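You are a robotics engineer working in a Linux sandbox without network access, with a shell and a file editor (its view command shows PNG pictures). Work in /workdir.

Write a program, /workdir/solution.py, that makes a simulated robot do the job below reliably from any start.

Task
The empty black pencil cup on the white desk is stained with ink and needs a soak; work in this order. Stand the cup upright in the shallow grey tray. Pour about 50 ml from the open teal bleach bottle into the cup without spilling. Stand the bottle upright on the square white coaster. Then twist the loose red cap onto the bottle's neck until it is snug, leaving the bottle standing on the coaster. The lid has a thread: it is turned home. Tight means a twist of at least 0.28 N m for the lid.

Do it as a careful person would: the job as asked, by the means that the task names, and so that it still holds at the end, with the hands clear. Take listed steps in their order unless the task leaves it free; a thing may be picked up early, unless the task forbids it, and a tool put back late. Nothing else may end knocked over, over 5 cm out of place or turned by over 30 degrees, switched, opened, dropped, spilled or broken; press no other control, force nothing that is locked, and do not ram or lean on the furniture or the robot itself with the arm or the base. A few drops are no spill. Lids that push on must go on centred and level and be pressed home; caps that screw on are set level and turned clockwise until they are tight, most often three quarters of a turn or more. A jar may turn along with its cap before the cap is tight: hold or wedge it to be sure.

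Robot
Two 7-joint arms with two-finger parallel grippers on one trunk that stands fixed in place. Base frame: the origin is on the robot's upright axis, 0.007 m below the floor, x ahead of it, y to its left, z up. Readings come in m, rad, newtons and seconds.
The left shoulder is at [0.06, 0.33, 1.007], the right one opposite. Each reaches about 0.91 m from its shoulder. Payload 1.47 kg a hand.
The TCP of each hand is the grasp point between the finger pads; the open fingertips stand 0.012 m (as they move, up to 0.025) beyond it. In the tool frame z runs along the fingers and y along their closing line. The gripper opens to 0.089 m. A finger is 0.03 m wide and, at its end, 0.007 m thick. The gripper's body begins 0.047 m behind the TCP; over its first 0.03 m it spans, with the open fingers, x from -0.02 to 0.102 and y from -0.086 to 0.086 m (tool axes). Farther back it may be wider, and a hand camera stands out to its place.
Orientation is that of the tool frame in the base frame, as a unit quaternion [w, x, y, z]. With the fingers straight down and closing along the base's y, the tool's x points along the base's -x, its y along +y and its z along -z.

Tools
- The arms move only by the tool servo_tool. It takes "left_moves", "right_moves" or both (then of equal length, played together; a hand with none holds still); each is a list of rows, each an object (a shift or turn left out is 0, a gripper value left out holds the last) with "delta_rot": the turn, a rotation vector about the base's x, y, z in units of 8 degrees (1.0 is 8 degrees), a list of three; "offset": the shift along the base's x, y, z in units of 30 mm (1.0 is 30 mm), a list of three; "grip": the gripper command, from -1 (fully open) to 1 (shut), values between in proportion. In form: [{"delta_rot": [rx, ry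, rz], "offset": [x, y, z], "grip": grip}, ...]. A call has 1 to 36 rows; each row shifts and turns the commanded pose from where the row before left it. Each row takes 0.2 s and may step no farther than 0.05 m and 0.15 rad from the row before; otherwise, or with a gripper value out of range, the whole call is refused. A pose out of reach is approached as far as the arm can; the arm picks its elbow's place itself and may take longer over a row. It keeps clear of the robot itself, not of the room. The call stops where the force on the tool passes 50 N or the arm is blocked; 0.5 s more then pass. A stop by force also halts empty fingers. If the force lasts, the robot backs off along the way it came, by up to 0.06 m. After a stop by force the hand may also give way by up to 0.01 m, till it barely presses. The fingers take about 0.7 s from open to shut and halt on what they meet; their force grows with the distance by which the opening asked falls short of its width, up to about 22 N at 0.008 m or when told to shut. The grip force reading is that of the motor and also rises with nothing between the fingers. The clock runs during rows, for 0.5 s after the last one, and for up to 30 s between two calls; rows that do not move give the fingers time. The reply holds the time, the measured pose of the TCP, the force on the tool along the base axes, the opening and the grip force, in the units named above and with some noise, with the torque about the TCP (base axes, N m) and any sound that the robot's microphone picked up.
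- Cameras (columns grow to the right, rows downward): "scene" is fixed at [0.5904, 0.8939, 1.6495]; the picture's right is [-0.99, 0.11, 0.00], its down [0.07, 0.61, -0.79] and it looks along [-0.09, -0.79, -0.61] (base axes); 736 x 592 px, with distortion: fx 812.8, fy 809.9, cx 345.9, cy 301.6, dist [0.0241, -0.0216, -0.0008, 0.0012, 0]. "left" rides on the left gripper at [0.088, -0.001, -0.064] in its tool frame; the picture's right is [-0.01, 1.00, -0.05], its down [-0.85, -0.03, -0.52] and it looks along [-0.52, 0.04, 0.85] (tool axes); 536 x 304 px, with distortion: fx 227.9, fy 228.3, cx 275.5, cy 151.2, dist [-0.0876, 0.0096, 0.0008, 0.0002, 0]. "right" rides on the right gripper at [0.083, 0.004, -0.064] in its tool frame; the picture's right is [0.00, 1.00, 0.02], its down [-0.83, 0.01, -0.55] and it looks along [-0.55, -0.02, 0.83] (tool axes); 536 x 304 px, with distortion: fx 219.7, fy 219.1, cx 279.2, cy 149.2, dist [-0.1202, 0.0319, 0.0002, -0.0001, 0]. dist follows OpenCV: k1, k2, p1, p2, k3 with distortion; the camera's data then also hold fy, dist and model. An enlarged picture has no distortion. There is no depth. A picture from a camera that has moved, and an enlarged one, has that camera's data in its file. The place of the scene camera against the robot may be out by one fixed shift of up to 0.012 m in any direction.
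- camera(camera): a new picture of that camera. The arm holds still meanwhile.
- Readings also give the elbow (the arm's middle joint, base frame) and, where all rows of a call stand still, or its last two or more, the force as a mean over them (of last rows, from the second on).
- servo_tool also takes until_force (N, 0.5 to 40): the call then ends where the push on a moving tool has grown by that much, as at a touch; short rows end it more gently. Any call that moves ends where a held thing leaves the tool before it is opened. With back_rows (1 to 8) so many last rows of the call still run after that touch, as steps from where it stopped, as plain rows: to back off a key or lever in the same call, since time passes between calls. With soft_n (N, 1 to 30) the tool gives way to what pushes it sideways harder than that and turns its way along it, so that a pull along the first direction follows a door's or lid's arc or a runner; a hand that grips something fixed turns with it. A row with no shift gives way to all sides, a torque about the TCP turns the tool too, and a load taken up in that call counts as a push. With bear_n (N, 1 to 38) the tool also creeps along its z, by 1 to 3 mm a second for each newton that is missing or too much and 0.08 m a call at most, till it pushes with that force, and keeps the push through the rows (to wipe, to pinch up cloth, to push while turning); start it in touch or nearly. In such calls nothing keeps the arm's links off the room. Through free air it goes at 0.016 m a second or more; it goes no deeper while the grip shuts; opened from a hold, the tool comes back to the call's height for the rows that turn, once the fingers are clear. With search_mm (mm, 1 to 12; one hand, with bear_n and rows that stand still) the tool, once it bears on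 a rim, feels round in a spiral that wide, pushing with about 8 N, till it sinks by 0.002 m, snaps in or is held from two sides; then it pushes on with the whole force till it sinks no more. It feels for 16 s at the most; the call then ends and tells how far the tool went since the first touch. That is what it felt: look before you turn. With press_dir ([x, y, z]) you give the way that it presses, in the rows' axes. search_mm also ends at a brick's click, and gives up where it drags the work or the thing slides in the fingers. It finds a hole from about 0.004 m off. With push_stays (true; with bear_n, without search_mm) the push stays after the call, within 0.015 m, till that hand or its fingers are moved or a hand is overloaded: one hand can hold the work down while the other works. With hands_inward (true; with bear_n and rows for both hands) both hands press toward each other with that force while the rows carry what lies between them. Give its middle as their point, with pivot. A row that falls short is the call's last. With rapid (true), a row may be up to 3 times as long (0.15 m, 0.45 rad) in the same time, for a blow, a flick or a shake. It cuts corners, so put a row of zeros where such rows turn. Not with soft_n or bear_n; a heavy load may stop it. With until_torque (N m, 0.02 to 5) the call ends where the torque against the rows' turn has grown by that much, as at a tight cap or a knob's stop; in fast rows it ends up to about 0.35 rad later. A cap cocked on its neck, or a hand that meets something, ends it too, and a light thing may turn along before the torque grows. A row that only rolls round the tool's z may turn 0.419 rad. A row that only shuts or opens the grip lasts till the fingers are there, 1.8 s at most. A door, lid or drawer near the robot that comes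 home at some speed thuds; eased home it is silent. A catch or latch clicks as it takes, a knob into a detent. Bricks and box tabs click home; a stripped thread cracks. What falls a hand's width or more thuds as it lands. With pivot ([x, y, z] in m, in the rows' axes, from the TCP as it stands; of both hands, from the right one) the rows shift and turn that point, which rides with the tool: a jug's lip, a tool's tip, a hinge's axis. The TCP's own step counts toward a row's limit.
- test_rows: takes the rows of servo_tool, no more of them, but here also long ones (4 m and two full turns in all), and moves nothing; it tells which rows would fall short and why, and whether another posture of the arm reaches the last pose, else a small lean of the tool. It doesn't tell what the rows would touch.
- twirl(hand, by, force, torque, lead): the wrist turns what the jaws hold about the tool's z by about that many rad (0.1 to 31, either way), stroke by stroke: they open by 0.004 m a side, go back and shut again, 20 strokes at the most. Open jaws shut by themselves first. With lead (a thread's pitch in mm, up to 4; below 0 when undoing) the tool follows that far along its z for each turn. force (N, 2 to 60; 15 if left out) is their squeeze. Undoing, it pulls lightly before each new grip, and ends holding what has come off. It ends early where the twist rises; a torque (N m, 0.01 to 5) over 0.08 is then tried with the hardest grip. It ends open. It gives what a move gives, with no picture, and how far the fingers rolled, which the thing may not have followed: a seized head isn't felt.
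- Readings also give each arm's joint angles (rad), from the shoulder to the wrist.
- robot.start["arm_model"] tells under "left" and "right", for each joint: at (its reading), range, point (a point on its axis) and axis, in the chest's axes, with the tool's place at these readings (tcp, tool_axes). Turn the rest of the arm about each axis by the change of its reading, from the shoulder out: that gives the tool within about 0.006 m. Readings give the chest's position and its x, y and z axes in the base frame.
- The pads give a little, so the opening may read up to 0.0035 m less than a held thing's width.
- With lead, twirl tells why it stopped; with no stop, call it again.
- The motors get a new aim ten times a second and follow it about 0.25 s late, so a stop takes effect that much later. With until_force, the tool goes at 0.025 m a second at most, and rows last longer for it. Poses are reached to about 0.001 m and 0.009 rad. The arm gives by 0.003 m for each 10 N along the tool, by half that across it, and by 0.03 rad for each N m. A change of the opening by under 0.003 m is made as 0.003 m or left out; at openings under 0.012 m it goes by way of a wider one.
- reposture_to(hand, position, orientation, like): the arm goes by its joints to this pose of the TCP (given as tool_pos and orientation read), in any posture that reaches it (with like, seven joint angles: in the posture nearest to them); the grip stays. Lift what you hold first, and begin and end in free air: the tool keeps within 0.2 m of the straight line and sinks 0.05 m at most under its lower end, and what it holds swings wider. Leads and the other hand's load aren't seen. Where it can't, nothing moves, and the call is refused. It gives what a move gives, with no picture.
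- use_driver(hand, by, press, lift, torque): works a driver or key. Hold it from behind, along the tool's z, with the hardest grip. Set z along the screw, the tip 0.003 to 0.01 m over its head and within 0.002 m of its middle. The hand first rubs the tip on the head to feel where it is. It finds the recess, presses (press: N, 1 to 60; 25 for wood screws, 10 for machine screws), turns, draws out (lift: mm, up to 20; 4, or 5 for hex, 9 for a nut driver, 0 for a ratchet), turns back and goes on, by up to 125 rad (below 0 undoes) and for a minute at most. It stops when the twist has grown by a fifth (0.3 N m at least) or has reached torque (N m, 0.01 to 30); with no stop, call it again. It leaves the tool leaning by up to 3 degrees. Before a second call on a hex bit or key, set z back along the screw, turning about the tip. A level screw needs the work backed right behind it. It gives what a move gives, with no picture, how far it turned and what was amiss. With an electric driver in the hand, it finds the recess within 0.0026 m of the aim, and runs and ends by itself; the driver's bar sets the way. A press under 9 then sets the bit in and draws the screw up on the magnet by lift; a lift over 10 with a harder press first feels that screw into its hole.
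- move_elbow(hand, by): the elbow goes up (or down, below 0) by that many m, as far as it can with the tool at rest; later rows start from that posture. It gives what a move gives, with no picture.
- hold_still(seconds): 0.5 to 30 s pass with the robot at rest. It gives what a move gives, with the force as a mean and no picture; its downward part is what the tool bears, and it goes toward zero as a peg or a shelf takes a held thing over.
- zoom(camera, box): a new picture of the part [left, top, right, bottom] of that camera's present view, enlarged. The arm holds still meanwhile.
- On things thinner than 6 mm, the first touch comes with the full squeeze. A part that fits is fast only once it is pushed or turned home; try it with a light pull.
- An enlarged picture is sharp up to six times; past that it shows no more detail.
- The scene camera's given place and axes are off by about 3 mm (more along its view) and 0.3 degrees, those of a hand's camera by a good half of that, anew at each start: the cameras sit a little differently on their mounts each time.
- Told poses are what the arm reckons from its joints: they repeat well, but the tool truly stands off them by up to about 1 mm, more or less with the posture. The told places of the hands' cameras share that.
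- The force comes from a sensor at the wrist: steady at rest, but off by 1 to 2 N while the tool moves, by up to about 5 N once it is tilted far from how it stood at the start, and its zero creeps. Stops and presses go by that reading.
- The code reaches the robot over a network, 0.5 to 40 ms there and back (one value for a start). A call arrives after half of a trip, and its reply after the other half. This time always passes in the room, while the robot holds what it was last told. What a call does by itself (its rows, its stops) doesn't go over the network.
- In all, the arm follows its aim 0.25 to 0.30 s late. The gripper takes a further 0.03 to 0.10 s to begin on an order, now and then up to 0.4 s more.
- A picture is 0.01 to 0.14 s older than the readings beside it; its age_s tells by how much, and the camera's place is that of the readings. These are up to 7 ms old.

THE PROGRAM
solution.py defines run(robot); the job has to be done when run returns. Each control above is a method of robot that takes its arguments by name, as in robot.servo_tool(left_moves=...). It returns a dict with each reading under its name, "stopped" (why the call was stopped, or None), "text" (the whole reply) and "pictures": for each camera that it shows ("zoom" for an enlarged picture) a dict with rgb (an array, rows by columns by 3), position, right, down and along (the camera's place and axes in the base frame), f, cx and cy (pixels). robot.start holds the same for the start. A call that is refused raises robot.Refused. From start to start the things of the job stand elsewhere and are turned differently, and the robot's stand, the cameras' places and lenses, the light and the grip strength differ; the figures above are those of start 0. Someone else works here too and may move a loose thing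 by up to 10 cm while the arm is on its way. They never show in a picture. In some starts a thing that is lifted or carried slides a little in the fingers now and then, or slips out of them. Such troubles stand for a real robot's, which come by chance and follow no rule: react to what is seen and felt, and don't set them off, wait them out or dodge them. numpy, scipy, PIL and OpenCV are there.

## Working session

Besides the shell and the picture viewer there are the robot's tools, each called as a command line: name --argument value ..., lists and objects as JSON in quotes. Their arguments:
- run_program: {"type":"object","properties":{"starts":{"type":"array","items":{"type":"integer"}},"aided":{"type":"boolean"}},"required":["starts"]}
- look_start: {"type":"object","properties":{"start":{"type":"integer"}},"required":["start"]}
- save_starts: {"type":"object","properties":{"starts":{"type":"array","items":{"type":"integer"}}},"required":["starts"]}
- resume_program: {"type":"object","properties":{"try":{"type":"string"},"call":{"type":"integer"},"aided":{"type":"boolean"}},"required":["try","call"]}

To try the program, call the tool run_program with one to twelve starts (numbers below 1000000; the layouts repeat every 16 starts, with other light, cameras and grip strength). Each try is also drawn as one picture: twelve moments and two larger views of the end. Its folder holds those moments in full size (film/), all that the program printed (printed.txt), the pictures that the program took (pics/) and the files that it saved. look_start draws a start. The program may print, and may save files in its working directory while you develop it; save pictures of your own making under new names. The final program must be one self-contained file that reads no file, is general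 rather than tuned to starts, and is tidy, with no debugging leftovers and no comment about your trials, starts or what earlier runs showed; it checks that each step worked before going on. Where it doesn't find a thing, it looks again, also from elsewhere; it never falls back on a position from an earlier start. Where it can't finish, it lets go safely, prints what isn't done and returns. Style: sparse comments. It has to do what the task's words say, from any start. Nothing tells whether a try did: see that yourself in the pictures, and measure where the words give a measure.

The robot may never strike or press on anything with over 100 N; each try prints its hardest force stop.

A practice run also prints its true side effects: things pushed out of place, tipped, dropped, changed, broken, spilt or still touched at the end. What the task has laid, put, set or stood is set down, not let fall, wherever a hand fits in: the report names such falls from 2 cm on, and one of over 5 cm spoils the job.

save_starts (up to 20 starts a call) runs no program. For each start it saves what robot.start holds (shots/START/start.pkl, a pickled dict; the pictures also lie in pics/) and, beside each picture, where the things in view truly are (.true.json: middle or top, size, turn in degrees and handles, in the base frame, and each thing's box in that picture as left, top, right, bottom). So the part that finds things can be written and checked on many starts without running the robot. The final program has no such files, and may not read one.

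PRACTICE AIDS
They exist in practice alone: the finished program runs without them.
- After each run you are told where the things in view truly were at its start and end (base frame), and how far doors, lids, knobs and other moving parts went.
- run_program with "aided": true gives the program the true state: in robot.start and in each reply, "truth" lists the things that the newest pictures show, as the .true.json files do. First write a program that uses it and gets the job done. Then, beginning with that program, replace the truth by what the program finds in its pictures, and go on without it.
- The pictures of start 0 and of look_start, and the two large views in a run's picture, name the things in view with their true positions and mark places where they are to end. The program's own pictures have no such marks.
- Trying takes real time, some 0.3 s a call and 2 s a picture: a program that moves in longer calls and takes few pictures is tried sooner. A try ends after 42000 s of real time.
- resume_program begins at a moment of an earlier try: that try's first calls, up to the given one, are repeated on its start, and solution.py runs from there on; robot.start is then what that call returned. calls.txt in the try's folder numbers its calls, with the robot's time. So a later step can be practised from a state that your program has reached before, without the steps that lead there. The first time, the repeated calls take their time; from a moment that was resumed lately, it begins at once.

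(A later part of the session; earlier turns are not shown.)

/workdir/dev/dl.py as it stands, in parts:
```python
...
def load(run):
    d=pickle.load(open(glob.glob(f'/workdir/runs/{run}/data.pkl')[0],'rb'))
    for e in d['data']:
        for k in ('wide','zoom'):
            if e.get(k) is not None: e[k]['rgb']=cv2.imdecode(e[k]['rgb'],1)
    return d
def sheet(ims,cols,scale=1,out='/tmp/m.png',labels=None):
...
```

```bash
cd /workdir/dev && cat p3_view.py
```

```text
class View:
    def __init__(self, picture):
        self.rgb = np.asarray(picture["rgb"])
        axes = np.array([picture["right"], picture["down"], picture["along"]], float).T
        self.pose = Pose(picture["position"], Rotation.from_matrix(axes).as_matrix())
        self.focal = np.array([picture["f"], picture.get("fy") or picture["f"]], float)
        self.centre = np.array([picture["cx"], picture["cy"]], float)
        self.dist = np.zeros(5) if picture.get("dist") is None else picture["dist"]
        self.size = np.array(self.rgb.shape[1::-1])

    def project(self, points):
        x, y, z = np.moveaxis((np.asarray(points) - self.pose.p) @ self.pose.axes, -1, 0)
        x, y = x / np.maximum(z, 1e-3), y / np.maximum(z, 1e-3)
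        k1, k2, p1, p2, k3 = self.dist
        r2 = np.minimum(x * x + y * y, 3.0)
        radial = 1 + r2 * (k1 + r2 * (k2 + r2 * k3))
        bent = [x * radial + 2 * p1 * x * y + p2 * (r2 + 2 * x * x), y * radial + 2 * p2 * x * y + p1 * (r2 + 2 * y * y)]
        return np.stack(bent, -1) * self.focal + self.centre

    def shows(self, pixels):
        return np.all((pixels >= 1) & (pixels < self.size - 2), -1)

    def scale(self, point):
        """Pixels per metre at point."""
        return self.focal[0] / max((point - self.pose.p) @ self.pose.axes[:, 2], 0.03)

    def tones(self):
        """Logarithms of red, green and blue, relative to the picture's white."""
        smooth = cv2.GaussianBlur(self.rgb.astype(np.float32), (0, 0), 0.8)
        return np.moveaxis(np.log(smooth / np.float32(np.percentile(smooth.min(2), 92) + 1) + 0.05), -1, 0)


def sample(image, pixels):
    return map_coordinates(image, [pixels[..., 1], pixels[..., 0]], order=1, mode="nearest")


def ramp(value, low, high):
    return np.clip((value - low) / (high - low), 0, 1)


# Each colour test gives how well the pixels match, and an image that falls by about 1 across the outline.
def teal(tones, scale):
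    r, g, b = tones
    return ramp(g - r, 0.12, 0.35) * ramp(b - g, 0.4, 0.2) * ramp(b - r, -0.1, 0.1), -6 * np.exp(r)


def red(tones, scale):
    r, g, b = tones
    return ramp(r - g, 0.25, 0.55) * ramp(g - b, 0.6, 0.35), 4 * np.exp(r) - 10 * np.exp(g)


def black(tones, scale):
    level = tones.max(0)
    return ramp(level, -0.5, -0.9) * ramp(np.ptp(tones, axis=0), 0.7, 0.4), -6 * np.exp(level)


def grey(tones, scale):
    level = tones.mean(0)
    return ramp(np.ptp(tones, axis=0), 0.45, 0.28) * ramp(level, -1.4, -1.0), -6 * level


def white(tones, scale):
    level = tones.mean(0)
    window = np.ones((2 * max(2, round(0.006 * scale)) + 1,) * 2, np.uint8)
    shadow_line = cv2.morphologyEx(level, cv2.MORPH_BLACKHAT, window)
    plain = ramp(np.ptp(tones, axis=0), 0.5, 0.35) * ramp(level, -1.1, -0.8)
    return plain * ramp(cv2.blur(shadow_line, window.shape), 0.06, 0.03), -16 * shadow_line * cv2.erode(plain, window)


class Shape:
    """A stack of superellipses, each given as (height, half length, half width, exponent)."""

    def __init__(self, name, colour, sections, period=None, tolerance=0.0007):
        self.name, self.colour, self.period, self.tolerance = name, colour, period, tolerance
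        self.sections = z, a, b, power = np.array(sections, float).T[:, :, None]
        angle = (np.arange(72) + 0.5) * math.pi / 36
        cos, sin = np.cos(angle), np.sin(angle)
        radius = (abs(cos) ** power + abs(sin) ** power) ** (-1 / power)
        points = np.stack([a * radius * cos, b * radius * sin, z + 0 * cos], -1)
        normals = unit(np.cross(np.roll(points, -1, 1) - np.roll(points, 1, 1), np.gradient(points, axis=0)))
        lid = np.tile(UP, (1, len(angle), 1))
        first = 0 if z.min() == 0 else 1
        self.points = np.concatenate([points[:1], points, points[-1:]])[first:]
        self.normals = np.concatenate([-lid, normals, lid])[first:]
        self.middle = UP * (z.min() + z.max()) / 2

    def blocks(self, eye, rays):
        z, a, b, power = self.sections
        x, y = eye[:2, None, None] + rays.T[:2, None] * (z - eye[2]) / (rays[:, 2] + 1e-12)
        return np.any(np.minimum(abs(x) / a, 1) ** power + np.minimum(abs(y) / b, 1) ** power < 1, 0)

    def outline(self, pose, eye, count):
        """Evenly spread silhouette points and their normals, in the shape's frame."""
        eye = pose.inverse()(eye)
        grid = np.dstack([self.points, self.normals, np.sum((self.points - eye) * self.normals, -1)])
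        found = []
        for one, other in ((grid[:-1], grid[1:]), (grid, np.roll(grid, 1, 1))):
            flips = one[..., 6] * other[..., 6] < 0
            one, other = one[flips], other[flips]
            found.append(one + (other - one) * one[:, 6:] / (one[:, 6:] - other[:, 6:]))
        found = np.concatenate(found)
        found = found[~self.blocks(eye, found[:, :3] + 0.002 * unit(found[:, 3:6]) - eye)]
        gap, chosen = np.full(len(found), np.inf), []
        for _ in range(min(count, len(found))):
            chosen.append(gap.argmax())
            gap = np.minimum(gap, np.linalg.norm(found[:, :3] - found[chosen[-1], :3], axis=1))
        return found[chosen, :3], unit(found[chosen, 3:6])


def prism(length, width, height, power):
    return [(z, length / 2, width / 2, power) for z in np.linspace(0, height, 2 + int(height / 0.003))]


def cylinder(radius, height):
    return prism(2 * radius, 2 * radius, height, 2)


def bottle_sections(lowest):
    z = np.linspace(lowest, 0.2427, 60)
    girth = np.interp(z, (0, 0.006, 0.16, 0.169, 0.226), (0.77, 1, 1, 0.94, 0))
    return np.column_stack([z, 0.0147 + 0.029 * girth, 0.0147 + 0.02 * girth, 2 + 0.59 * girth])


CUP = Shape("cup", black, cylinder(CUP_RADIUS, CUP_HEIGHT))
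RIM = Shape("cup", black, cylinder(CUP_RADIUS, CUP_HEIGHT - 0.0008)[-2:], tolerance=0.00025)
CAP = Shape("cap", red, cylinder(CAP_RADIUS, CAP_HEIGHT - 0.002) + [(CAP_HEIGHT, 0.016, 0.016, 2)])
TRAY = Shape("tray", grey, prism(*TRAY_SIZE, 30), math.pi, tolerance=0.0012)
COASTER = Shape("coaster", white, prism(*COASTER_SIZE, 30), math.pi / 2)
BOTTLE = Shape("bottle", teal, bottle_sections(0), math.pi, tolerance=0.0009)
NECK = Shape("neck", teal, bottle_sections(0.195))


def find_edges(view, images, shape, pose, reach):
    """Outline points, the edge pixel found for each, its outward direction per metre and its strength."""
    match, image = images
    points, normals = shape.outline(pose, view.pose.p, 120)
    pixels = view.project(pose(points))
    tangents = np.cross(pose(points) - view.pose.p, normals @ pose.axes.T)
    outward = unit(view.project(pose(points) + 1e-3 * tangents) - pixels)[:, ::-1] * (1, -1)
    scale = view.scale(pose(shape.middle))
    span, half = max(2, round(reach * scale)), int(np.clip(round(0.001 * scale), 1, 3))
    steps = np.arange(-span - half - 1, span + half + 2)
    spots = pixels[:, None] + steps[:, None] * outward[:, None]
    profile = sample(image, spots)
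    fall = (profile[:, :-2 * half] - profile[:, 2 * half:]) * view.shows(spots[:, half:-half])
    before, here, after = fall[:, :-2], fall[:, 1:-1], fall[:, 2:]
    steps = steps[half + 1:-half - 1]
    peaks = np.tanh(here) * (here >= before) * (here > after) * (1 - 0.5 * (steps / span) ** 2)
    best = np.arange(len(points)), peaks.argmax(1)
    fraction = 0.5 * (after[best] - before[best]) / np.maximum(2 * here[best] - before[best] - after[best], 1e-6)
    edges = pixels + (steps[best[1]] + np.clip(fraction, -1, 1))[:, None] * outward
    within = np.max([sample(match, edges - depth * scale * outward) for depth in (0.003, 0.008)], 0)
    keep = view.shows(pixels)
    strength = ramp(peaks[best], 0.1, 0.35) * within * min(1.0, 1.5 * keep.mean())
    return points[keep], edges[keep], outward[keep] / scale, strength[keep]


def fit(views, shape, pose, freedom, reach):
    """Match the outline to the views; freedom lists the allowed (shift, turn) motions at their likely size.

    Returns the pose and the share of the outline that was found.
    """
    start, pivot = pose, pose(shape.middle)
    images = [shape.colour(view.tones(), view.scale(pivot)) for view in views]
    grain = max(shape.tolerance, 0.8 / min(view.scale(pivot) for view in views))

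    def posed(amounts):
        motion = amounts[:-1] @ np.array(freedom)
        return Pose(pivot + motion[:3], turn(motion[3:])) @ start.moved(-pivot)

    def misses(amounts):
        pose, swell = posed(amounts), 0.0005 * amounts[-1]
        return np.concatenate([np.sum((view.project(pose(points)) - edges) * outward, 1) + swell
                               for view, (points, edges, outward, _) in zip(views, found)])

    amounts, basis = np.zeros(len(freedom) + 1), np.eye(len(freedom) + 1)
    for span in np.maximum(reach * 0.7 ** np.arange(8), 3.5 * grain):
        found = [find_edges(*each, shape, posed(amounts), span) for each in zip(views, images)]
        strength = np.concatenate([each[3] for each in found])
        if strength.sum() < 8:
            return start, 0.0
        for narrowing in (1, 1.5, 2, 2.5):
            miss = misses(amounts)
            weight = strength / (1 + (narrowing * miss / span) ** 2) ** 2 / (3 * grain) ** 2
            slope = np.array([misses(amounts + 0.01 * nudge) - miss for nudge in basis]) / 0.01
            amounts -= np.linalg.solve(slope * weight @ slope.T + basis, slope * weight @ miss + amounts)
    return posed(amounts), float(np.mean(strength * (abs(misses(amounts)) < 1.5 * grain)))


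def shifts(size, *axes):
    return [np.r_[size * np.asarray(axis), 0, 0, 0] for axis in axes]


def turns(size, *axes):
    return [np.r_[0, 0, 0, size * np.asarray(axis)] for axis in axes]


ON_DESK = shifts(0.03, (1, 0, 0), (0, 1, 0)) + turns(0.5, UP) + shifts(0.002, UP)


def candidates(view, shape, centre, radius):
    """The likeliest upright poses on the level of centre, best first."""
    match, image = shape.colour(view.tones(), view.scale(centre + shape.middle))
    step = 0.0025 if shape is COASTER else 0.005
    block = np.mgrid[-0.025:0.0249:step, -0.025:0.0249:step, :1].reshape(3, -1).T
    yaws = np.arange(0, shape.period, rad(30 if shape is BOTTLE else 5)) if shape.period else [0.0]
    found = []
    for cell in centre + np.mgrid[-radius:radius + 0.025:0.05, -radius:radius + 0.025:0.05, :1].reshape(3, -1).T:
        if not (0.4 < cell[0] < 0.95 and view.shows(view.project(cell + shape.middle))):
            continue
        best = 0.0, None
        for yaw in yaws:
            pose = Pose(cell, turn(UP * yaw))
            points, normals = shape.outline(pose, view.pose.p, 32)
            if len(points) < 32:
                break
            spots = pose([points - 0.8 * step * normals, points + 0.6 * step * normals, points - 0.009 * normals])
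            pixels = view.project(spots)
            slide = np.stack([view.project(spots + 0.01 * axis) - pixels for axis in np.eye(3)], -2) / 0.01
            u, v = np.moveaxis(np.clip(pixels[..., None, :] + block @ slide + 0.5, 0, view.size - 1).astype(int), -1, 0)
            score = np.clip(image[v[0], u[0]] - image[v[1], u[1]], -1, 1).mean(0) * match[v[2], u[2]].mean(0)
            if score.max() > best[0]:
                best = score.max(), pose.moved(block[score.argmax()])
        if best[0] > 0.1:
            found.append(best)
    return sorted(found, key=lambda each: -each[0])[:4]


def cup_wall(view, cup, angles):
    """Heights, and the tones seen at each along the far inner wall; heights below zero show the floor."""
    heights = np.arange(-0.025, 0.035, 0.0002)
    around = azimuth(cup.p - view.pose.p) + np.radians(np.arange(*angles))
    wall = np.broadcast_arrays(CUP_BORE * np.cos(around), CUP_BORE * np.sin(around), heights[:, None] + CUP_FLOOR)
    pixels = view.project(cup.p + np.stack(wall, -1))
    return heights, np.stack([sample(tone, pixels) for tone in view.tones()], -1)


def floor_shine(heights, tones, percentile):
    return np.percentile(tones[heights < 0].mean(-1), percentile)


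def liquid_volume(heights, tones):
    """Millilitres, from the edge where the liquid's even surface ends; None where there is no such edge."""
    surface = np.median(tones[heights < 0], (0, 1))
    even = ramp(np.linalg.norm(tones - surface, axis=-1), 0.7, 0.3).mean(1)
    even_below = np.convolve(even, np.ones(25) / 25)[:len(even) - 8]
    edge = np.tanh(np.linalg.norm(tones[8:] - tones[:-8], axis=-1) / 0.3).mean(1)
    score = edge * even_below * (heights[4:-4] > 0)
    if score.max() < 0.4:
        return None
    return float(heights[4 + score.argmax()] * math.pi * CUP_BORE ** 2 * 1e6)


def room_around(view, centre):
    """A function that tells how far points over the desk are from the things round centre."""
    offsets = np.moveaxis(np.mgrid[-0.15:0.15:0.002, -0.15:0.15:0.002, :1][..., 0], 0, -1)
    r, g, b = (sample(tone, view.project(centre + offsets)) for tone in view.tones())
    taken = (np.ptp([r, g, b], axis=0) > 0.45) | (g < -1.0)
    taken = binary_opening(taken & (np.linalg.norm(offsets, axis=-1) > CAP_RADIUS + 0.008), iterations=2)
    tall = binary_propagation(binary_opening(taken & (b - g > 0.25), iterations=5), mask=taken)
    low_gap, tall_gap = (0.002 * (distance_transform_edt(~mask) - distance_transform_edt(mask)).T for mask in (taken, tall))

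    def room(points):
        cells, height = (points - centre + 0.15)[:, :2] / 0.002, points[:, 2] - centre[2]
        return np.minimum(sample(low_gap, cells) + 2 * np.maximum(height - 0.045, 0),
                          sample(tall_gap, cells) + np.maximum(height - 0.115, 0))

    return room


class Eye:
    """A hand's camera."""

    def __init__(self, arm):
        self.arm = arm
        self.lens = View(arm.robot.start["pictures"][arm.name])
        self.mount = arm.pose.inverse() @ self.lens.pose

    def view(self):
        return View(self.arm.robot.camera(camera=self.arm.name)["pictures"][self.arm.name])

    def close_up(self, shape, pose, margin):
        self.lens.pose = self.arm.pose @ self.mount
        pixels = self.lens.project(pose(shape.points + margin * shape.normals)).reshape(-1, 2)
        box = np.clip([pixels.min(0), pixels.max(0)], 0, self.lens.size).astype(int)
        if min(box[1] - box[0]) < 16:
            return self.view()
        return View(self.arm.robot.zoom(camera=self.arm.name, box=box.ravel().tolist())["pictures"]["zoom"])

    def measure(self, shape, pose, freedom, reach=0.012):
        return fit([self.close_up(shape, pose, reach + 0.004)], shape, pose, freedom, reach)

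    def locate(self, shape, centre, radius, expected=None, least=0.4):
        """The pose of a thing that stands on the level of centre, or None."""
        best, share = self.measure(shape, expected, ON_DESK) if expected else (None, 0.0)
        if share < 0.55:
            view = self.view()
            rough = [(score, *fit([view], shape, pose, ON_DESK, 0.008))
                     for score, pose in candidates(view, shape, centre, radius)]
            for _, pose, _ in sorted(rough, key=lambda each: -each[0] * each[2])[:2]:
                pose, found = self.measure(shape, pose, ON_DESK, 0.008)
                if found > max(share, 0.5):
                    best, share = pose, found
                    break
        return Pose([*best.p[:2], centre[2]], best.axes) if share >= least else None
```

```bash
cd /workdir/dev && cat p5_job.py
```

```text
RIGHT_POSTURE = (0.0, 0.0, 0.0, 1.8, 0.0, 1.3, 0.0)
CUP_POSTURE = (-0.9, 0.7, 1.3, 2.3, -2.0, 0.9, -1.2)
BOTTLE_POSTURE = (0.3, 0.3, 0.5, 2.2, -2.2, 1.06, -0.7)
CUP_HEADING = rad(12)
CUP_LOOKOUT = Pose((0.5, 0.26, 1.15), tool_frame(CUP_HEADING, rad(38), math.pi))
CUP_CARRY, BOTTLE_CARRY = 0.035, 0.025
CAP_OPENING = 0.052
HAND_CORNERS = np.array([(x, side * y, z) for side in (-1, 1) for xs, y, z in (
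    ((-0.015, 0.015), 0.033, 0.021), ((-0.015, 0.015), 0.039, -0.015), ((-0.018, 0.018), 0.055, -0.03),
    ((-0.02, 0.02), 0.074, -0.05), ((-0.022, 0.037), 0.05, -0.047), ((-0.056, 0.111), 0.025, -0.07)) for x in xs])


def cup_grasp(cup):
    """Pinch the cup's left wall with a low hand, to pass under the lamp."""
    axes = tool_frame(CUP_HEADING, rad(58), math.pi)
    corner = cup.p + flat(CUP_HEADING + math.pi / 2) * 0.039 + flat(CUP_HEADING) * 0.01 + UP * (CUP_HEIGHT - 0.019)
    return Pose(corner - axes @ (0.015, 0, 0.025), axes)


def cap_grasp(cap, heading, lean):
    tips = cap.p + UP * (0.006 + 0.015 * math.sin(lean)) + flat(heading) * 0.003
    return Pose(tips, tool_frame(heading, lean)).backed(0.023)


def in_fingers(tool):
    """The ways in which a held thing can move between the pads."""
    x, y, z = tool.axes.T
    return shifts(0.02, x, z) + shifts(0.004, y) + turns(0.2, y) + turns(0.06, x, z)


class Job:
    def __init__(self, robot):
        self.robot = robot
        self.left, self.right = Arm(robot, "left"), Arm(robot, "right")
        self.desk = 0.75
        self.places = {}
        self.rest = self.flow_tilt = self.dry = None
        self.tilt = self.poured = 0.0
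        self.cap_seated = False

    def watch(self, target, aside=0.0):
        target = np.array([target[0], target[1] - aside, self.desk])
        heading = azimuth(target - self.right.shoulder) / 2
        self.right.go(self.right.viewpoint(target, self.desk + 0.5, heading, 0.0))

    def look(self, eye, shape, lift=0.0, everywhere=False):
        last = self.places.get(shape)
        if everywhere or not last:
            place = eye.locate(shape, np.array([0.68, eye.arm.pose.p[1], self.desk + lift]), 0.4)
        else:
            last = last.moved(UP * (self.desk + lift - last.p[2]))
            place = eye.locate(shape, last.p, 0.15, last)
        if place:
            self.places[shape] = place
        return place

    def find(self, shape, lift=0.0):
        """Look from where the right hand is, then from other places along the desk."""
        place = self.look(self.right.eye, shape, lift)
        for y in (-0.15, -0.38, 0.05):
            if not place:
                self.watch((0.68, y))
                place = self.look(self.right.eye, shape, lift, everywhere=True)
        if not place:
            raise Setback(f"the {shape.name} is not to be seen standing on the desk")
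        return place

    def confirm(self, eye, shape, lift=0.0):
        before, place = self.places[shape], self.look(eye, shape, lift)
        if not place or apart(place.p, before.p) > 0.013:
            raise Setback(f"the {shape.name} is no longer where it was")
        return place

    def check_load(self, arm, eye):
        """Measure how the held thing now sits in the fingers."""
        shape = arm.held
        if not arm.holds(shape):
            raise Setback(f"the {shape.name} left the fingers")
        guess = arm.pose @ arm.load
        view = eye.close_up(shape, guess, 0.025)
        pose, share = max((fit([view], shape, guess, in_fingers(arm.pose), reach) for reach in (0.006, 0.013, 0.028)),
                          key=lambda each: each[1])
        if share < 0.3:
            raise Setback(f"the {shape.name} cannot be made out in the fingers")
        arm.load = arm.pose.inverse() @ pose
        self.places[shape] = Pose(pose.p, turn(UP * pose.yaw))

    def approach(self, arm, eye, shape, grasp_at, stops):
        """Close in by stages, looking at each whether the thing is still there."""
        arm.release_width = arm.opening
        too_deep = (arm.pose.p - grasp_at(self.places[shape]).backed(stops[0]).p) @ arm.pose.axes[:, 2]
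        if too_deep > 0.01:
            arm.go(arm.pose.backed(too_deep))
        for distance in stops:
            arm.way_out = stops[0] - distance
            arm.go(grasp_at(self.places[shape]).backed(distance))
            self.confirm(eye, shape)
        grasp = grasp_at(self.places[shape])
        arm.way_out = stops[0]
        arm.go(grasp.backed(stops[-1] - 0.005))
        if arm.feel(grasp, 5):
            if np.linalg.norm(arm.pose.p - grasp.p) > 0.004:
                raise Setback(f"the hand met something on its way to the {shape.name}")
            arm.go(arm.pose.backed(0.004))
        return self.confirm(eye, shape)

    def survey(self):
        """Find the desk's height from two views of the bottle."""
        self.right.adopt(RIGHT_POSTURE, Pose((0.55, -0.12, 1.16), tool_frame(rad(10), rad(32))))
        self.watch(self.find(BOTTLE).p)
        bottle = self.find(BOTTLE)
        views = [self.right.eye.close_up(BOTTLE, bottle, 0.02)]
        self.watch(bottle.p, aside=0.2)
        views.append(self.right.eye.close_up(BOTTLE, bottle, 0.025))
        bottle, share = fit(views, BOTTLE, bottle, ON_DESK + shifts(0.03, UP), 0.02)
        if share < 0.5:
            raise Setback("two views of the bottle disagree")
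        self.desk, self.places[BOTTLE] = bottle.p[2], bottle

    def take_cup(self):
        left = self.left
        self.watch(self.places[BOTTLE].p)
        tray = self.find(TRAY)
        left.adopt(CUP_POSTURE, CUP_LOOKOUT)
        if not self.look(left.eye, CUP):
            self.find(CUP)
        self.watch(tray.p, aside=0.18)
        left.grip(0.022)
        cup = self.approach(left, left.eye, CUP, cup_grasp, (0.12, 0.055))
        left.grasp(CUP, cup, (0.0012, 0.014))
        # The lamp leaves little headroom, so the cup rises while it comes forward.
        gap = np.linalg.norm(np.maximum(abs(tray.inverse()(cup.p)) - np.divide(TRAY_SIZE, 2), 0)) - CUP_RADIUS
        run_up = np.clip(gap - 0.01, 0, 0.06)
        left.go(left.pose.moved(UP * (0.04 - run_up / 2)), left.pose.moved(UP * 0.04 - flat(0.1) * run_up), step=0.012)

    def place_cup(self):
        left = self.left
        if not left.holds(CUP):
            self.take_cup()
        for _ in range(4):
            self.check_load(left, left.eye)
            goal = left.bearing(self.find(TRAY).p + UP * TRAY_FLOOR, left.taken_at.axes)
            if apart(goal.p, left.pose.p) < 0.006:
                break
            above = goal.moved(UP * (CUP_CARRY - TRAY_FLOOR))
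            left.go(left.pose.moved(UP * max(0.0, above.p[2] - left.pose.p[2])), above, step=0.02)
        else:
            raise Setback("the cup does not come to rest over the tray")
        left.set_down(goal)
        left.way_out = 0.09
        left.withdraw()
        left.go(CUP_LOOKOUT.moved((0, 0.07, 0)))
        along, across, _ = self.find(TRAY).inverse()(self.find(CUP, TRAY_FLOOR).p)
        if abs(along) > 0.045 or abs(across) > 0.014:
            raise Setback("the cup is not in the middle of the tray")

    def side_heading(self, place):
        return azimuth(place - self.left.shoulder) + rad(25)

    def swivel_needed(self, bottle):
        return wrap(self.side_heading(bottle.p) - bottle.yaw, math.pi)

    def bottle_grasp(self, bottle):
        swivel = self.swivel_needed(bottle)
        if not rad(-24) < swivel < rad(18):
            raise Setback("the bottle's wide side faces the hand")
        heading = self.side_heading(bottle.p) - np.clip(swivel, rad(-16), rad(10))
        return Pose(bottle.p + UP * BOTTLE_GRIP_HEIGHT, tool_frame(heading, math.pi / 2, math.pi)).backed(0.002)

    def face_bottle(self):
        """Swivel the bottle by its neck until the left hand can span it."""
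        right = self.right
        for _ in range(3):
            self.watch(self.places[BOTTLE].p)
            bottle = self.find(BOTTLE)
            swivel = self.swivel_needed(bottle)
            if right.held or rad(-14) < swivel < rad(9):
                return
            axes = tool_frame(azimuth(bottle.p - right.shoulder) - swivel / 2, 0)
            right.grip(0.07)
            self.approach(right, right.eye, BOTTLE, lambda place: Pose(place.p + UP * 0.254, axes), (0.05,))
            right.grasp(NECK, bottle, (0.024, 0.038))
            right.go(Pose(right.pose.p, turn(UP * swivel) @ axes))
            self.places[BOTTLE] = Pose(bottle.p, turn(UP * swivel) @ bottle.axes)
            right.withdraw()

    def take_bottle(self):
        left = self.left
        self.face_bottle()
        if left.posture is not BOTTLE_POSTURE:
            left.adopt(BOTTLE_POSTURE, Pose((0.52, 0.26, 1.14), tool_frame(rad(10), math.pi / 2, math.pi)))
            left.go(self.bottle_grasp(self.places[BOTTLE]).backed(0.15).moved((0, 0.1, 0.06)))
        left.grip(0.089)
        self.confirm(self.right.eye, BOTTLE)
        bottle = self.approach(left, self.right.eye, BOTTLE, self.bottle_grasp, (0.13, 0.072))
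        empty = left.weigh()
        left.grasp(BOTTLE, bottle, (0.055, 0.078))
        left.go(left.pose.moved(UP * BOTTLE_CARRY), step=0.007)
        if self.flow_tilt is None:
            # A fuller bottle starts to run sooner; begin a few degrees short of that.
            self.flow_tilt = rad(93.5 - 2.3 * np.clip(left.weigh() - empty, 2.5, 10))
        cup = self.places[CUP].p
        self.rest = np.array([(bottle.p[0] + cup[0]) / 2, cup[1] - 0.17, self.desk])

    def pour_pose(self, tilt):
        """The mouth swings from the resting place to just over the cup, the bottle's foot clear of the desk."""
        heading = self.side_heading(self.rest)
        across = flat(heading + math.pi / 2)
        axes = turn(-flat(heading) * tilt) @ tool_frame(heading, math.pi / 2, math.pi)
        cos, sin = math.cos(tilt), math.sin(tilt)
        mouth = self.places[CUP].p - across * (0.012 + NECK_RADIUS * cos)
        mouth += (self.rest - mouth) * max(0.0, 1 - tilt / rad(50)) ** 1.5
        mouth[2] = self.desk + max(TRAY_FLOOR + CUP_HEIGHT + 0.012 + 0.045 * cos + NECK_RADIUS * sin,
                                   BOTTLE_CARRY + MOUTH_HEIGHT * cos + 0.045 * sin,
                                   BOTTLE_CARRY + (MOUTH_HEIGHT - BOTTLE_GRIP_HEIGHT) * cos + 0.095 * sin)
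        return Pose(mouth - axes @ self.left.load(UP * MOUTH_HEIGHT), axes)

    def tip(self, tilt, pace=rad(5)):
        tilts = np.linspace(self.tilt, tilt, 2 + int(abs(tilt - self.tilt) / pace))[1:]
        try:
            self.left.go(*map(self.pour_pose, tilts), step=0.03 if len(tilts) > 1 else 0.015)
        finally:
            x, y, _ = self.left.pose.axes[2]
            self.tilt = math.atan2(abs(y), -x)

    def aim_neck(self, view):
        left = self.left
        guess = left.pose @ left.load
        pose, share = fit([view], NECK, guess, in_fingers(left.pose)[:2], 0.018)
        if share > 0.4 and np.linalg.norm(pose.p - guess.p) > 0.004:
            left.load = left.pose.inverse() @ pose

    def read_volume(self, wall):
        return liquid_volume(*wall) if floor_shine(*wall, 30) > self.dry[0] + 0.95 else None

    def inspect_cup(self):
        """Look into the cup at a slant, and return its exact pose in that view."""
        right = self.right
        target = self.places[CUP].p + UP * 0.05
        right.go(right.viewpoint(target, self.desk + 0.47, azimuth(target - right.shoulder), rad(24)))
        cup = self.confirm(right.eye, CUP, TRAY_FLOOR)
        view = right.eye.close_up(RIM, cup, 0.008)
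        cup, share = fit([view], RIM, cup, ON_DESK[:2], 0.006)
        if share < 0.4:
            raise Setback("the cup's rim cannot be made out")
        wall = cup_wall(view, cup, (-20, 40))
        self.dry = self.dry or (floor_shine(*wall, 30), floor_shine(*wall, 90))
        self.poured = self.read_volume(wall) or self.poured
        return cup

    def trickle(self, cup):
        """Tip in small steps until the level in the cup, or failing that the lost weight, makes the dose."""
        left, eye = self.left, self.right.eye
        before, wet = self.poured, self.poured > 0
        full, weights, levels = [], [], []
        tilt = self.flow_tilt
        while tilt < rad(104):
            tilt += rad(0.22 if wet else 0.7)
            self.tip(tilt, rad(2))
            self.flow_tilt = max(self.flow_tilt, tilt - rad(2))
            weights.append(left.weigh())
            view = eye.close_up(RIM, cup, 0.016)
            wall = cup_wall(view, cup, (5, 45))
            volume = self.read_volume(wall)
            if not wet or len(full) < 3:
                full.append(weights[-1])
            wet = wet or floor_shine(*wall, 90) > self.dry[1] + 0.6
            if volume:
                levels.append((left.clock, volume))
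                clocks, volumes = np.array(levels[-3:]).T
                rate = np.clip(np.polyfit(clocks, volumes, 1)[0], 1, 7) if len(clocks) > 1 else 3
                self.poured = np.mean(volumes + rate * (left.clock - clocks))
                wait = (DOSE_ML - self.poured) / rate - 1.0
                if wait < 1.8:
                    return time.sleep(max(wait, 0))
            elif len(weights) > len(full) + 2:
                self.poured = before + (np.mean(full) - np.mean(weights[-3:])) * ML_PER_NEWTON + 10
                if self.poured > DOSE_ML:
                    return None
            rim, share = fit([view], RIM, cup, ON_DESK[:2], 0.006)
            if share < 0.3 or apart(rim.p, cup.p) > 0.002:
                raise Setback("the cup has moved")
            self.aim_neck(view)
        raise Setback("too little runs from the bottle")

    def pour(self):
        left = self.left
        if not left.holds(BOTTLE):
            self.take_bottle()
        self.watch(self.places[BOTTLE].p, aside=0.15)
        self.check_load(left, self.right.eye)
        for _ in range(4):
            cup = self.inspect_cup()
            if self.poured > DOSE_ML - 7:
                return
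            self.tip(0)
            try:
                self.tip(self.flow_tilt - rad(14))
                self.check_load(left, self.right.eye)
                self.trickle(cup)
            finally:
                self.tip(0)
        raise Setback("the cup holds too little")

    def take_cap(self):
        right = self.right
        self.watch((0.7, self.rest[1]), aside=0.2)
        self.watch(self.find(CAP).p, aside=0.02)
        cap = self.find(CAP)
        room = room_around(right.eye.close_up(CAP, cap, 0.11), cap.p)

        def merit(choice):
            grasp = cap_grasp(cap, *choice)
            gap = min(room(grasp.backed(distance)(HAND_CORNERS)).min() for distance in (0, 0.02, 0.04))
            return min(gap, 0.015) - 0.004 * abs(choice[0] - rad(20)) - 0.008 * abs(choice[1] - rad(22))

        choices = [(rad(heading), rad(lean)) for heading in range(-20, 61, 10) for lean in (14, 22, 30, 38)]
        for choice in sorted(choices, key=merit, reverse=True):
            grasp = cap_grasp(cap, *choice).moved((0.015, 0, 0))
            if all(right.solve(grasp.backed(distance), RIGHT_POSTURE) is not None for distance in (0, 0.14)):
                break
        else:
            raise Setback("the cap is out of reach")
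        right.grip(CAP_OPENING)
        cap = self.approach(right, right.eye, CAP, lambda place: cap_grasp(place, *choice), (0.14, 0.045))
        right.grasp(CAP, cap, (0.026, 0.04))
        right.go(right.pose.moved(UP * 0.008), right.pose.backed(0.14), step=0.015)
        right.way_out = 0.0

    def stand_bottle(self):
        """The cap is fetched first: the right forearm passes low over the coaster on the way to it."""
        left, right = self.left, self.right
        if not left.holds(BOTTLE):
            self.take_bottle()
        if not right.holds(CAP):
            self.tip(0)
            self.take_cap()
        self.watch(self.rest, aside=0.17)
        coaster = self.find(COASTER)
        self.check_load(left, right.eye)
        spot = coaster.p + UP * COASTER_SIZE[2]
        axes = tool_frame(self.side_heading(spot), math.pi / 2, math.pi)
        foot = (left.pose @ left.load).p
        route = (foot[:2], (min(foot[0], spot[0]), spot[1]), spot[:2])
        left.go(*(left.bearing(np.array([x, y, spot[2] + 0.018]), axes) for x, y in route), step=0.015)
        self.watch(spot, aside=0.16)
        self.check_load(left, right.eye)
        self.check_coaster()
        left.go(left.bearing(spot + UP * 0.012, axes))
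        left.set_down(left.bearing(spot, axes))
        left.release()
        self.check_coaster()
        if apart(self.find(BOTTLE, COASTER_SIZE[2]).p, spot) > 0.014:
            raise Setback("the bottle is not in the middle of the coaster")

    def check_coaster(self):
        """The bottle hides much of the coaster: see a part of it in its place, or at least none elsewhere."""
        coaster, eye = self.places[COASTER], self.right.eye
        place, share = eye.measure(COASTER, coaster, ON_DESK)
        if share < 0.3:
            place = eye.locate(COASTER, coaster.p, 0.15) or coaster
        if apart(place.p, coaster.p) > 0.012:
            self.places[COASTER] = place
            raise Setback("the coaster is no longer where it was")

    def seat_cap(self):
        left, right = self.left, self.right
        bottle = self.places[BOTTLE]
        heading = azimuth(bottle.p - right.shoulder)
        axes = turn(UP * (heading - azimuth(right.taken_at.axes[:, 2]))) @ right.taken_at.axes
        right.go(right.bearing(bottle(UP * (MOUTH_HEIGHT + 0.03)) - flat(heading) * 0.06, axes))
        bottle, share = right.eye.measure(MOUTH, bottle, ON_DESK)
        if share < 0.35:
            raise Setback("the bottle's mouth cannot be made out")
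        mouth = np.array([*bottle.p[:2], self.desk + COASTER_SIZE[2] + MOUTH_HEIGHT])
        for height in (0.022, 0.01):
            self.check_load(right, right.eye)
            right.go(right.bearing(mouth + UP * height, axes), step=0.015)
        above = right.pose
        right.feel(above.moved(-UP * 0.042), 4)
        if above.p[2] - right.pose.p[2] < 0.024:
            right.servo([{}] * 3, bear_n=6, search_mm=6, press_dir=[0, 0, -1])
        if not 0.024 < above.p[2] - right.pose.p[2] < 0.041:
            right.go(above.moved(UP * 0.02), step=0.01)
            raise Setback("the cap did not go onto the neck")
        self.places[CAP] = Pose((right.pose @ right.load).p)
        self.cap_seated = True
        right.release_width, right.way_out = 0.06, 0.045
        right.release()

    def centre_on_cap(self):
        """Two looks a quarter turn apart give the cap's axis free of the camera's own offset."""
        right, cap = self.right, self.places[CAP]
        heading, seen = azimuth(cap.p - right.shoulder), []
        for roll in (-math.pi / 4, math.pi / 4):
            right.go(Pose(cap.p + UP * 0.029, tool_frame(heading + roll, 0)))
            right.way_out = 0.045
            pose, share = right.eye.measure(CAP, cap, shifts(0.01, *np.eye(3)), 0.008)
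            if share < 0.35:
                raise Setback("the cap cannot be made out on the neck")
            seen.append(pose.p)
        centre = (seen[0] + seen[1] + np.cross(UP, seen[1] - seen[0])) / 2
        right.go(Pose(centre + UP * 0.029, right.pose.axes))
        return centre

    def close_bottle(self):
        left, right = self.left, self.right
        if not self.cap_seated and not right.holds(CAP):
            left.withdraw()
            self.stand_bottle()
        if not left.holds(BOTTLE):
            left.grasp(BOTTLE, self.places[BOTTLE], (0.055, 0.078))
        if not self.cap_seated:
            self.seat_cap()
        loose = self.centre_on_cap()
        for _ in range(5):
            reply = right.read(self.robot.twirl(hand="right", by=7, force=20, torque=CAP_TORQUE, lead=3.5))
            if "torque asked" in (reply["stopped"] or "") and reply["fingers rolled"] < 0.2:
                break
        else:
            raise Setback("the cap does not come tight")
        right.eye.measure(CAP, Pose(loose), shifts(0.01, *np.eye(3)) + turns(0.1, *np.eye(3)[:2]), 0.008)
        right.withdraw()
        left.withdraw()
        self.watch(self.places[BOTTLE].p, aside=0.16)
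        self.confirm(right.eye, BOTTLE, COASTER_SIZE[2])

    def recover(self):
        """Draw back each hand that holds nothing it should keep."""
        for arm in (self.right, self.left):
            arm.read(self.robot.hold_still(seconds=0.5))
            if not any(map(arm.holds, (CUP, BOTTLE, CAP))):
                arm.held = None
                arm.withdraw()

    def let_go(self, arm):
        """Put what the hand holds back where it was taken, and draw back."""
        if arm.held and arm.holds(arm.held):
            if np.linalg.norm(arm.pose.p - arm.taken_at.p) > 0.005:
                arm.go(arm.taken_at.backed(0.14) if arm.held is CAP else arm.taken_at.moved(UP * 0.025), step=0.02)
                arm.feel(arm.taken_at.moved(-UP * 0.01), 3.5)
            arm.way_out = 0.09
        arm.withdraw()

    def attempt(self, action, *arguments):
        try:
            action(*arguments)
        except (Setback, self.robot.Refused) as trouble:
            print(f"Setback: {trouble}.")
            return False
        return True


def run(robot):
    job = Job(robot)
    steps = [(job.survey, "find the desk"), (job.place_cup, "stand the cup in the tray"),
             (job.pour, "pour 50 ml into the cup"), (job.stand_bottle, "stand the bottle on the coaster"),
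             (job.close_bottle, "twist the cap tight")]
    for index, (step, _) in enumerate(steps):
        for _ in range(5):
            if job.attempt(step):
                break
            job.attempt(job.recover)
        else:
            for arm in (job.right, job.left):
                job.attempt(job.let_go, arm)
            print("Not done: " + "; ".join(name for _, name in steps[index:]) + ".")
            return
    print(f"Done; the cup holds about {job.poured:.0f} ml.")
```

```bash
cd /workdir/dev && cat e7.py dl.py ev.py e2.py mont.py; cat aid_eyes.py | head -80; ls ../runs
```

```text
from ev import *
ims=[]
for r,ii in (('017_start3',(57,59,60)),('017_start6',(59,61,62))):
    D=load(r)['data']
    for i in ii:
        e=D[i]; Z=View(e['zoom']); T=Pose(*e['pose']); sh=SH[e['shape']]
        p,q=fit([Z],sh,T,shifts(0.01, *np.eye(3))+turns(.1,*np.eye(3)[:2]),.008); print(i,e['shape'],((p.p-T.p)*1e3).round(1),round(math.degrees(p.tilt),1),round(q,2)); ims.append(draw(Z,sh,p))
sheet(ims,3,.85)
import pickle,glob,cv2,numpy as np
np.set_printoptions(precision=4,suppress=True,linewidth=200)
def load(run):
    d=pickle.load(open(glob.glob(f'/workdir/runs/{run}/data.pkl')[0],'rb'))
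    for e in d['data']:
        for k in ('wide','zoom'):
            if e.get(k) is not None: e[k]['rgb']=cv2.imdecode(e[k]['rgb'],1)
    return d
def sheet(ims,cols,scale=1,out='/tmp/m.png',labels=None):
    ims=[cv2.resize(i,None,fx=scale,fy=scale,interpolation=cv2.INTER_AREA if scale<1 else cv2.INTER_CUBIC) for i in ims]
    h=max(i.shape[0] for i in ims);w=max(i.shape[1] for i in ims)
    W=np.zeros((h*((len(ims)+cols-1)//cols),w*cols,3),np.uint8)
    for k,i in enumerate(ims):
        if i.ndim==2: i=np.dstack([i]*3)
        W[k//cols*h:k//cols*h+i.shape[0],k%cols*w:k%cols*w+i.shape[1]]=i
        if labels is not None: cv2.putText(W,str(labels[k]),(k%cols*w+3,k//cols*h+13),0,.45,(255,255,0),1)
    cv2.imwrite(out,W[...,::-1])
from dl import *
import sys,time
for f in ('p1_geom','p2_arm','p3_view'): exec(open(f'/workdir/dev/{f}.py').read())
SH={s.name:s for s in (CUP,CAP,TRAY,COASTER,BOTTLE,NECK)}
def draw(view,shape,pose,col=(255,255,0),im=None):
    im=view.rgb.copy() if im is None else im
    pts,_=shape.outline(pose,view.pose.p,100)
    for u,v in view.project(pose(pts)):
        if abs(u)<3000 and abs(v)<3000: cv2.circle(im,(int(round(u)),int(round(v))),1,col,-1)
    return im
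from ev import *
ims=[];lab=[]
for a in sys.argv[1:]:
    r,ii=a.split(':'); D=load(r)['data']
    for i in map(int,ii.split(',')):
        e=D[i]; Z=View(e['zoom']); sh=SH[e['shape']]; T=Pose(*e['pose']); p,q=fit([Z],sh,T,ON_DESK,.006)
        ims.append(draw(Z,sh,p)); lab.append(f'{i} {q:.2f}')
sheet(ims,3,.85,labels=lab)
import sys,glob
from PIL import Image, ImageDraw
def mont(files,out,cols=2,scale=1.0):
    ims=[Image.open(f).convert('RGB') for f in files]
    ims=[i.resize((int(i.width*scale),int(i.height*scale)),Image.LANCZOS) for i in ims]
    w=max(i.width for i in ims);h=max(i.height for i in ims)
    W=Image.new('RGB',(w*cols,h*((len(ims)+cols-1)//cols)))
    for k,(i,f) in enumerate(zip(ims,files)):
        ImageDraw.Draw(i).text((2,2),f.split('/')[-1],fill=(255,255,0))
        W.paste(i,((k%cols)*w,(k//cols)*h))
    W.save(out)
if __name__=='__main__':
    run=sys.argv[1]; cols=int(sys.argv[2]); sc=float(sys.argv[3])
    d=glob.glob(f'/workdir/runs/{run}*')[0]
    files=[]
    for n in sys.argv[4:]:
        files+=sorted(glob.glob(f'{d}/pics/{int(n):03d}_*.png')) if n.isdigit() else sorted(glob.glob(f'{d}/{n}'))
    mont(files,'/tmp/m.png',cols,sc)

import pickle
np.set_printoptions(precision=4, suppress=True, linewidth=200)
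LOG = open("log.txt", "w"); DATA = []; POUR = []; TRUTH = {}
def note(*a): print(*a, file=LOG, flush=True)
def dump(): pickle.dump({"data": DATA, "pour": POUR}, open("data.pkl", "wb"))
class Sh:
    def __init__(self, name, key, size, z0=0): self.name, self.key, self.size, self.z0 = name, key, size, z0
CUP = Sh("cup", "pencil cup", (.085, .085, .095)); TRAY = Sh("tray", "stone tray", TRAY_SIZE); BOTTLE = Sh("bottle", "bleach bottle", (.088, .07, .263))
COASTER = Sh("coaster", "transfer coaster", COASTER_SIZE); CAP = Sh("cap", "lid", (.036, .036, .028)); NECK = Sh("neck", "bleach bottle", (.03, .03, .263), .22)
def pack(p):
    p = dict(p); p["rgb"] = cv2.imencode(".png", p["rgb"])[1]; return p
def watch_truth(r):
    for t in r.get("truth") or []:
        t = dict(t); t.setdefault("tilt", 0); t.setdefault("yaw", 0)
        if "centre" not in t: continue
        if t["name"] not in ("pencil cup", "stone tray", "bleach bottle", "transfer coaster", "lid"): t["name"] += " %.2f %.2f" % tuple(t["centre"][1:])
        o = TRUTH.get(t["name"])
        if o and (np.linalg.norm(np.subtract(o["centre"], t["centre"])) > 0.003 or abs(o["tilt"] - t["tilt"]) > 2):
            note("   moved", len(DATA), t["name"], t["centre"], t["yaw"], t["tilt"])
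        TRUTH[t["name"]] = t
class Eyes:
    def __init__(self, robot):
        self.robot = robot; watch_truth(robot.start)
        self.desk = TRUTH["stone tray"]["foot_top_z"][0]
    def shoot(self, camera, shape, kind, guess, tool):
        r = self.robot.camera(camera=camera); watch_truth(r)
        wide = r["pictures"][camera]; view = self.view = View(wide)
        t = TRUTH.get(shape.key)
        if t is None or (shape is CAP and tool is None and kind == "find" and "lid" not in [x["name"] for x in r["truth"]]):
            g = np.stack(np.meshgrid(np.arange(.55, .92, .002), np.arange(-.42, .1, .002), [self.desk + .018], indexing="ij"), -1)[:, :, 0]
            px = view.project(g).astype(np.float32); o = np.log(cv2.remap(view.rgb, px[..., 0], px[..., 1], 1).astype(np.float32) + 8)
            m = (o[..., 0] - o[..., 1] > .6).astype(np.float32); sc = cv2.blur(m, (13, 13)) - 1.5 * cv2.blur(m, (35, 35))
            t = {"centre": g[np.unravel_index(sc.argmax(), sc.shape)] - UP * .004, "yaw": 0}; note("blob", t["centre"])
        axes = turn(UP * rad(t["yaw"])) if tool is None else guess.axes
        pose = Pose(np.array(t["centre"]) - axes[:, 2] * shape.size[2] / 2, axes)
        a, b, h = shape.size; m = 0.015
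        px = view.project(pose([(x * (a / 2 + m), y * (b / 2 + m), z) for x in (-1, 1) for y in (-1, 1) for z in (shape.z0, h)]))
        box = np.r_[np.clip(px.min(0), 0, view.size), np.clip(px.max(0), 0, view.size)].astype(int).tolist()
        try: z = pack(self.robot.zoom(camera=camera, box=box)["pictures"]["zoom"])
        except self.robot.Refused as e: z = None; note("zoom refused", box, e)
        DATA.append(dict(kind=kind, camera=camera, shape=shape.name, wide=pack(wide), zoom=z, truth=dict(TRUTH), seen=[x["name"] for x in r["truth"]], clock=len(DATA),
                         guess=guess and (guess.p, guess.axes), tool=tool and (tool.p, tool.axes), pose=(pose.p, pose.axes),
                         arms={k: v for k, v in r.items() if k.endswith(("_pos", "_orientation", "_opening"))}))
        if tool is not None: note("track", shape.name, (pose.p - guess.p) @ tool.axes, t["yaw"], t["tilt"], round(math.degrees(guess.yaw)), round(math.degrees(guess.tilt)))
        return pose
    def find(self, camera, shape, near=None, lift=0.0): return self.shoot(camera, shape, "find", near, None)
    def track(self, camera, shape, guess, tool): return self.shoot(camera, shape, "track", guess, tool)
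    def level(self, cup):
        px = self.view.project(cup([(x * .05, y * .05, .095) for x, y in ((1, 0), (0, 1), (-1, 0), (0, -1), (.7, .7), (-.7, .7), (.7, -.7), (-.7, -.7))]))
        z = pack(self.robot.zoom(camera="right", box=np.r_[px.min(0), px.max(0)].astype(int).tolist())["pictures"]["zoom"])
        DATA.append(dict(kind="level", shape="level", camera="right", zoom=z, pose=(cup.p, cup.axes)))
002_start1
003_start0
003_start2
004_start1
005_start1
006_start1
007_start1
008_start1
009_start1
010_start1
011_start1
012_start3
013_start3
014_start3
015_start3
016_start3
016_start6
017_start3
017_start6
```

```bash
cd /workdir/dev && cat > e8.py <<'EOF'
from ev import *
ims=[];lab=[]
for r,ii in (('017_start3',range(54,62)),('017_start6',range(56,64))):
    D=load(r)['data']
    for i in ii:
        if i>=len(D): continue
        e=D[i]
        if e.get('zoom') is None: continue
        ims.append(e['zoom']['rgb']); lab.append(f"{i} {e['shape']} {e['camera']}")
        print(i,e['shape'],e['zoom']['position'],e['pose'][0])
sheet(ims,4,.65,labels=lab)
EOF
python3 e8.py
```

```text
54 coaster [ 0.4458 -0.2424  1.2044] [ 0.656  -0.195   0.7425]
55 bottle [ 0.4455 -0.2424  1.2039] [ 0.657  -0.195   0.7495]
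56 bottle [ 0.6661 -0.195   1.1688] [ 0.658  -0.195   0.7505]
57 neck [ 0.666 -0.195  1.169] [ 0.658  -0.195   0.7505]
58 cap [ 0.666  -0.195   1.1692] [ 0.617  -0.2041  1.041 ]
59 cap [ 0.7432 -0.1768  1.0871] [ 0.658 -0.195  0.992]
60 cap [ 0.7414 -0.2216  1.0842] [ 0.658 -0.195  0.989]
61 cap [ 0.7421 -0.2226  1.1249] [ 0.658 -0.195  0.989]
56 coaster [ 0.3605 -0.3056  1.2086] [ 0.575  -0.289   0.7485]
57 bottle [ 0.3606 -0.3056  1.2088] [ 0.576  -0.288   0.7555]
58 bottle [ 0.5906 -0.2887  1.1791] [ 0.577  -0.287   0.7555]
59 neck [ 0.5904 -0.2887  1.1789] [ 0.577  -0.287   0.7555]
60 cap [ 0.5902 -0.2887  1.1794] [ 0.536 -0.292  1.048]
61 cap [ 0.6678 -0.2814  1.0939] [ 0.577 -0.287  0.997]
62 cap [ 0.6608 -0.3265  1.0911] [ 0.577 -0.287  0.994]
63 cap [ 0.6608 -0.3267  1.1312] [ 0.577 -0.287  0.994]
```

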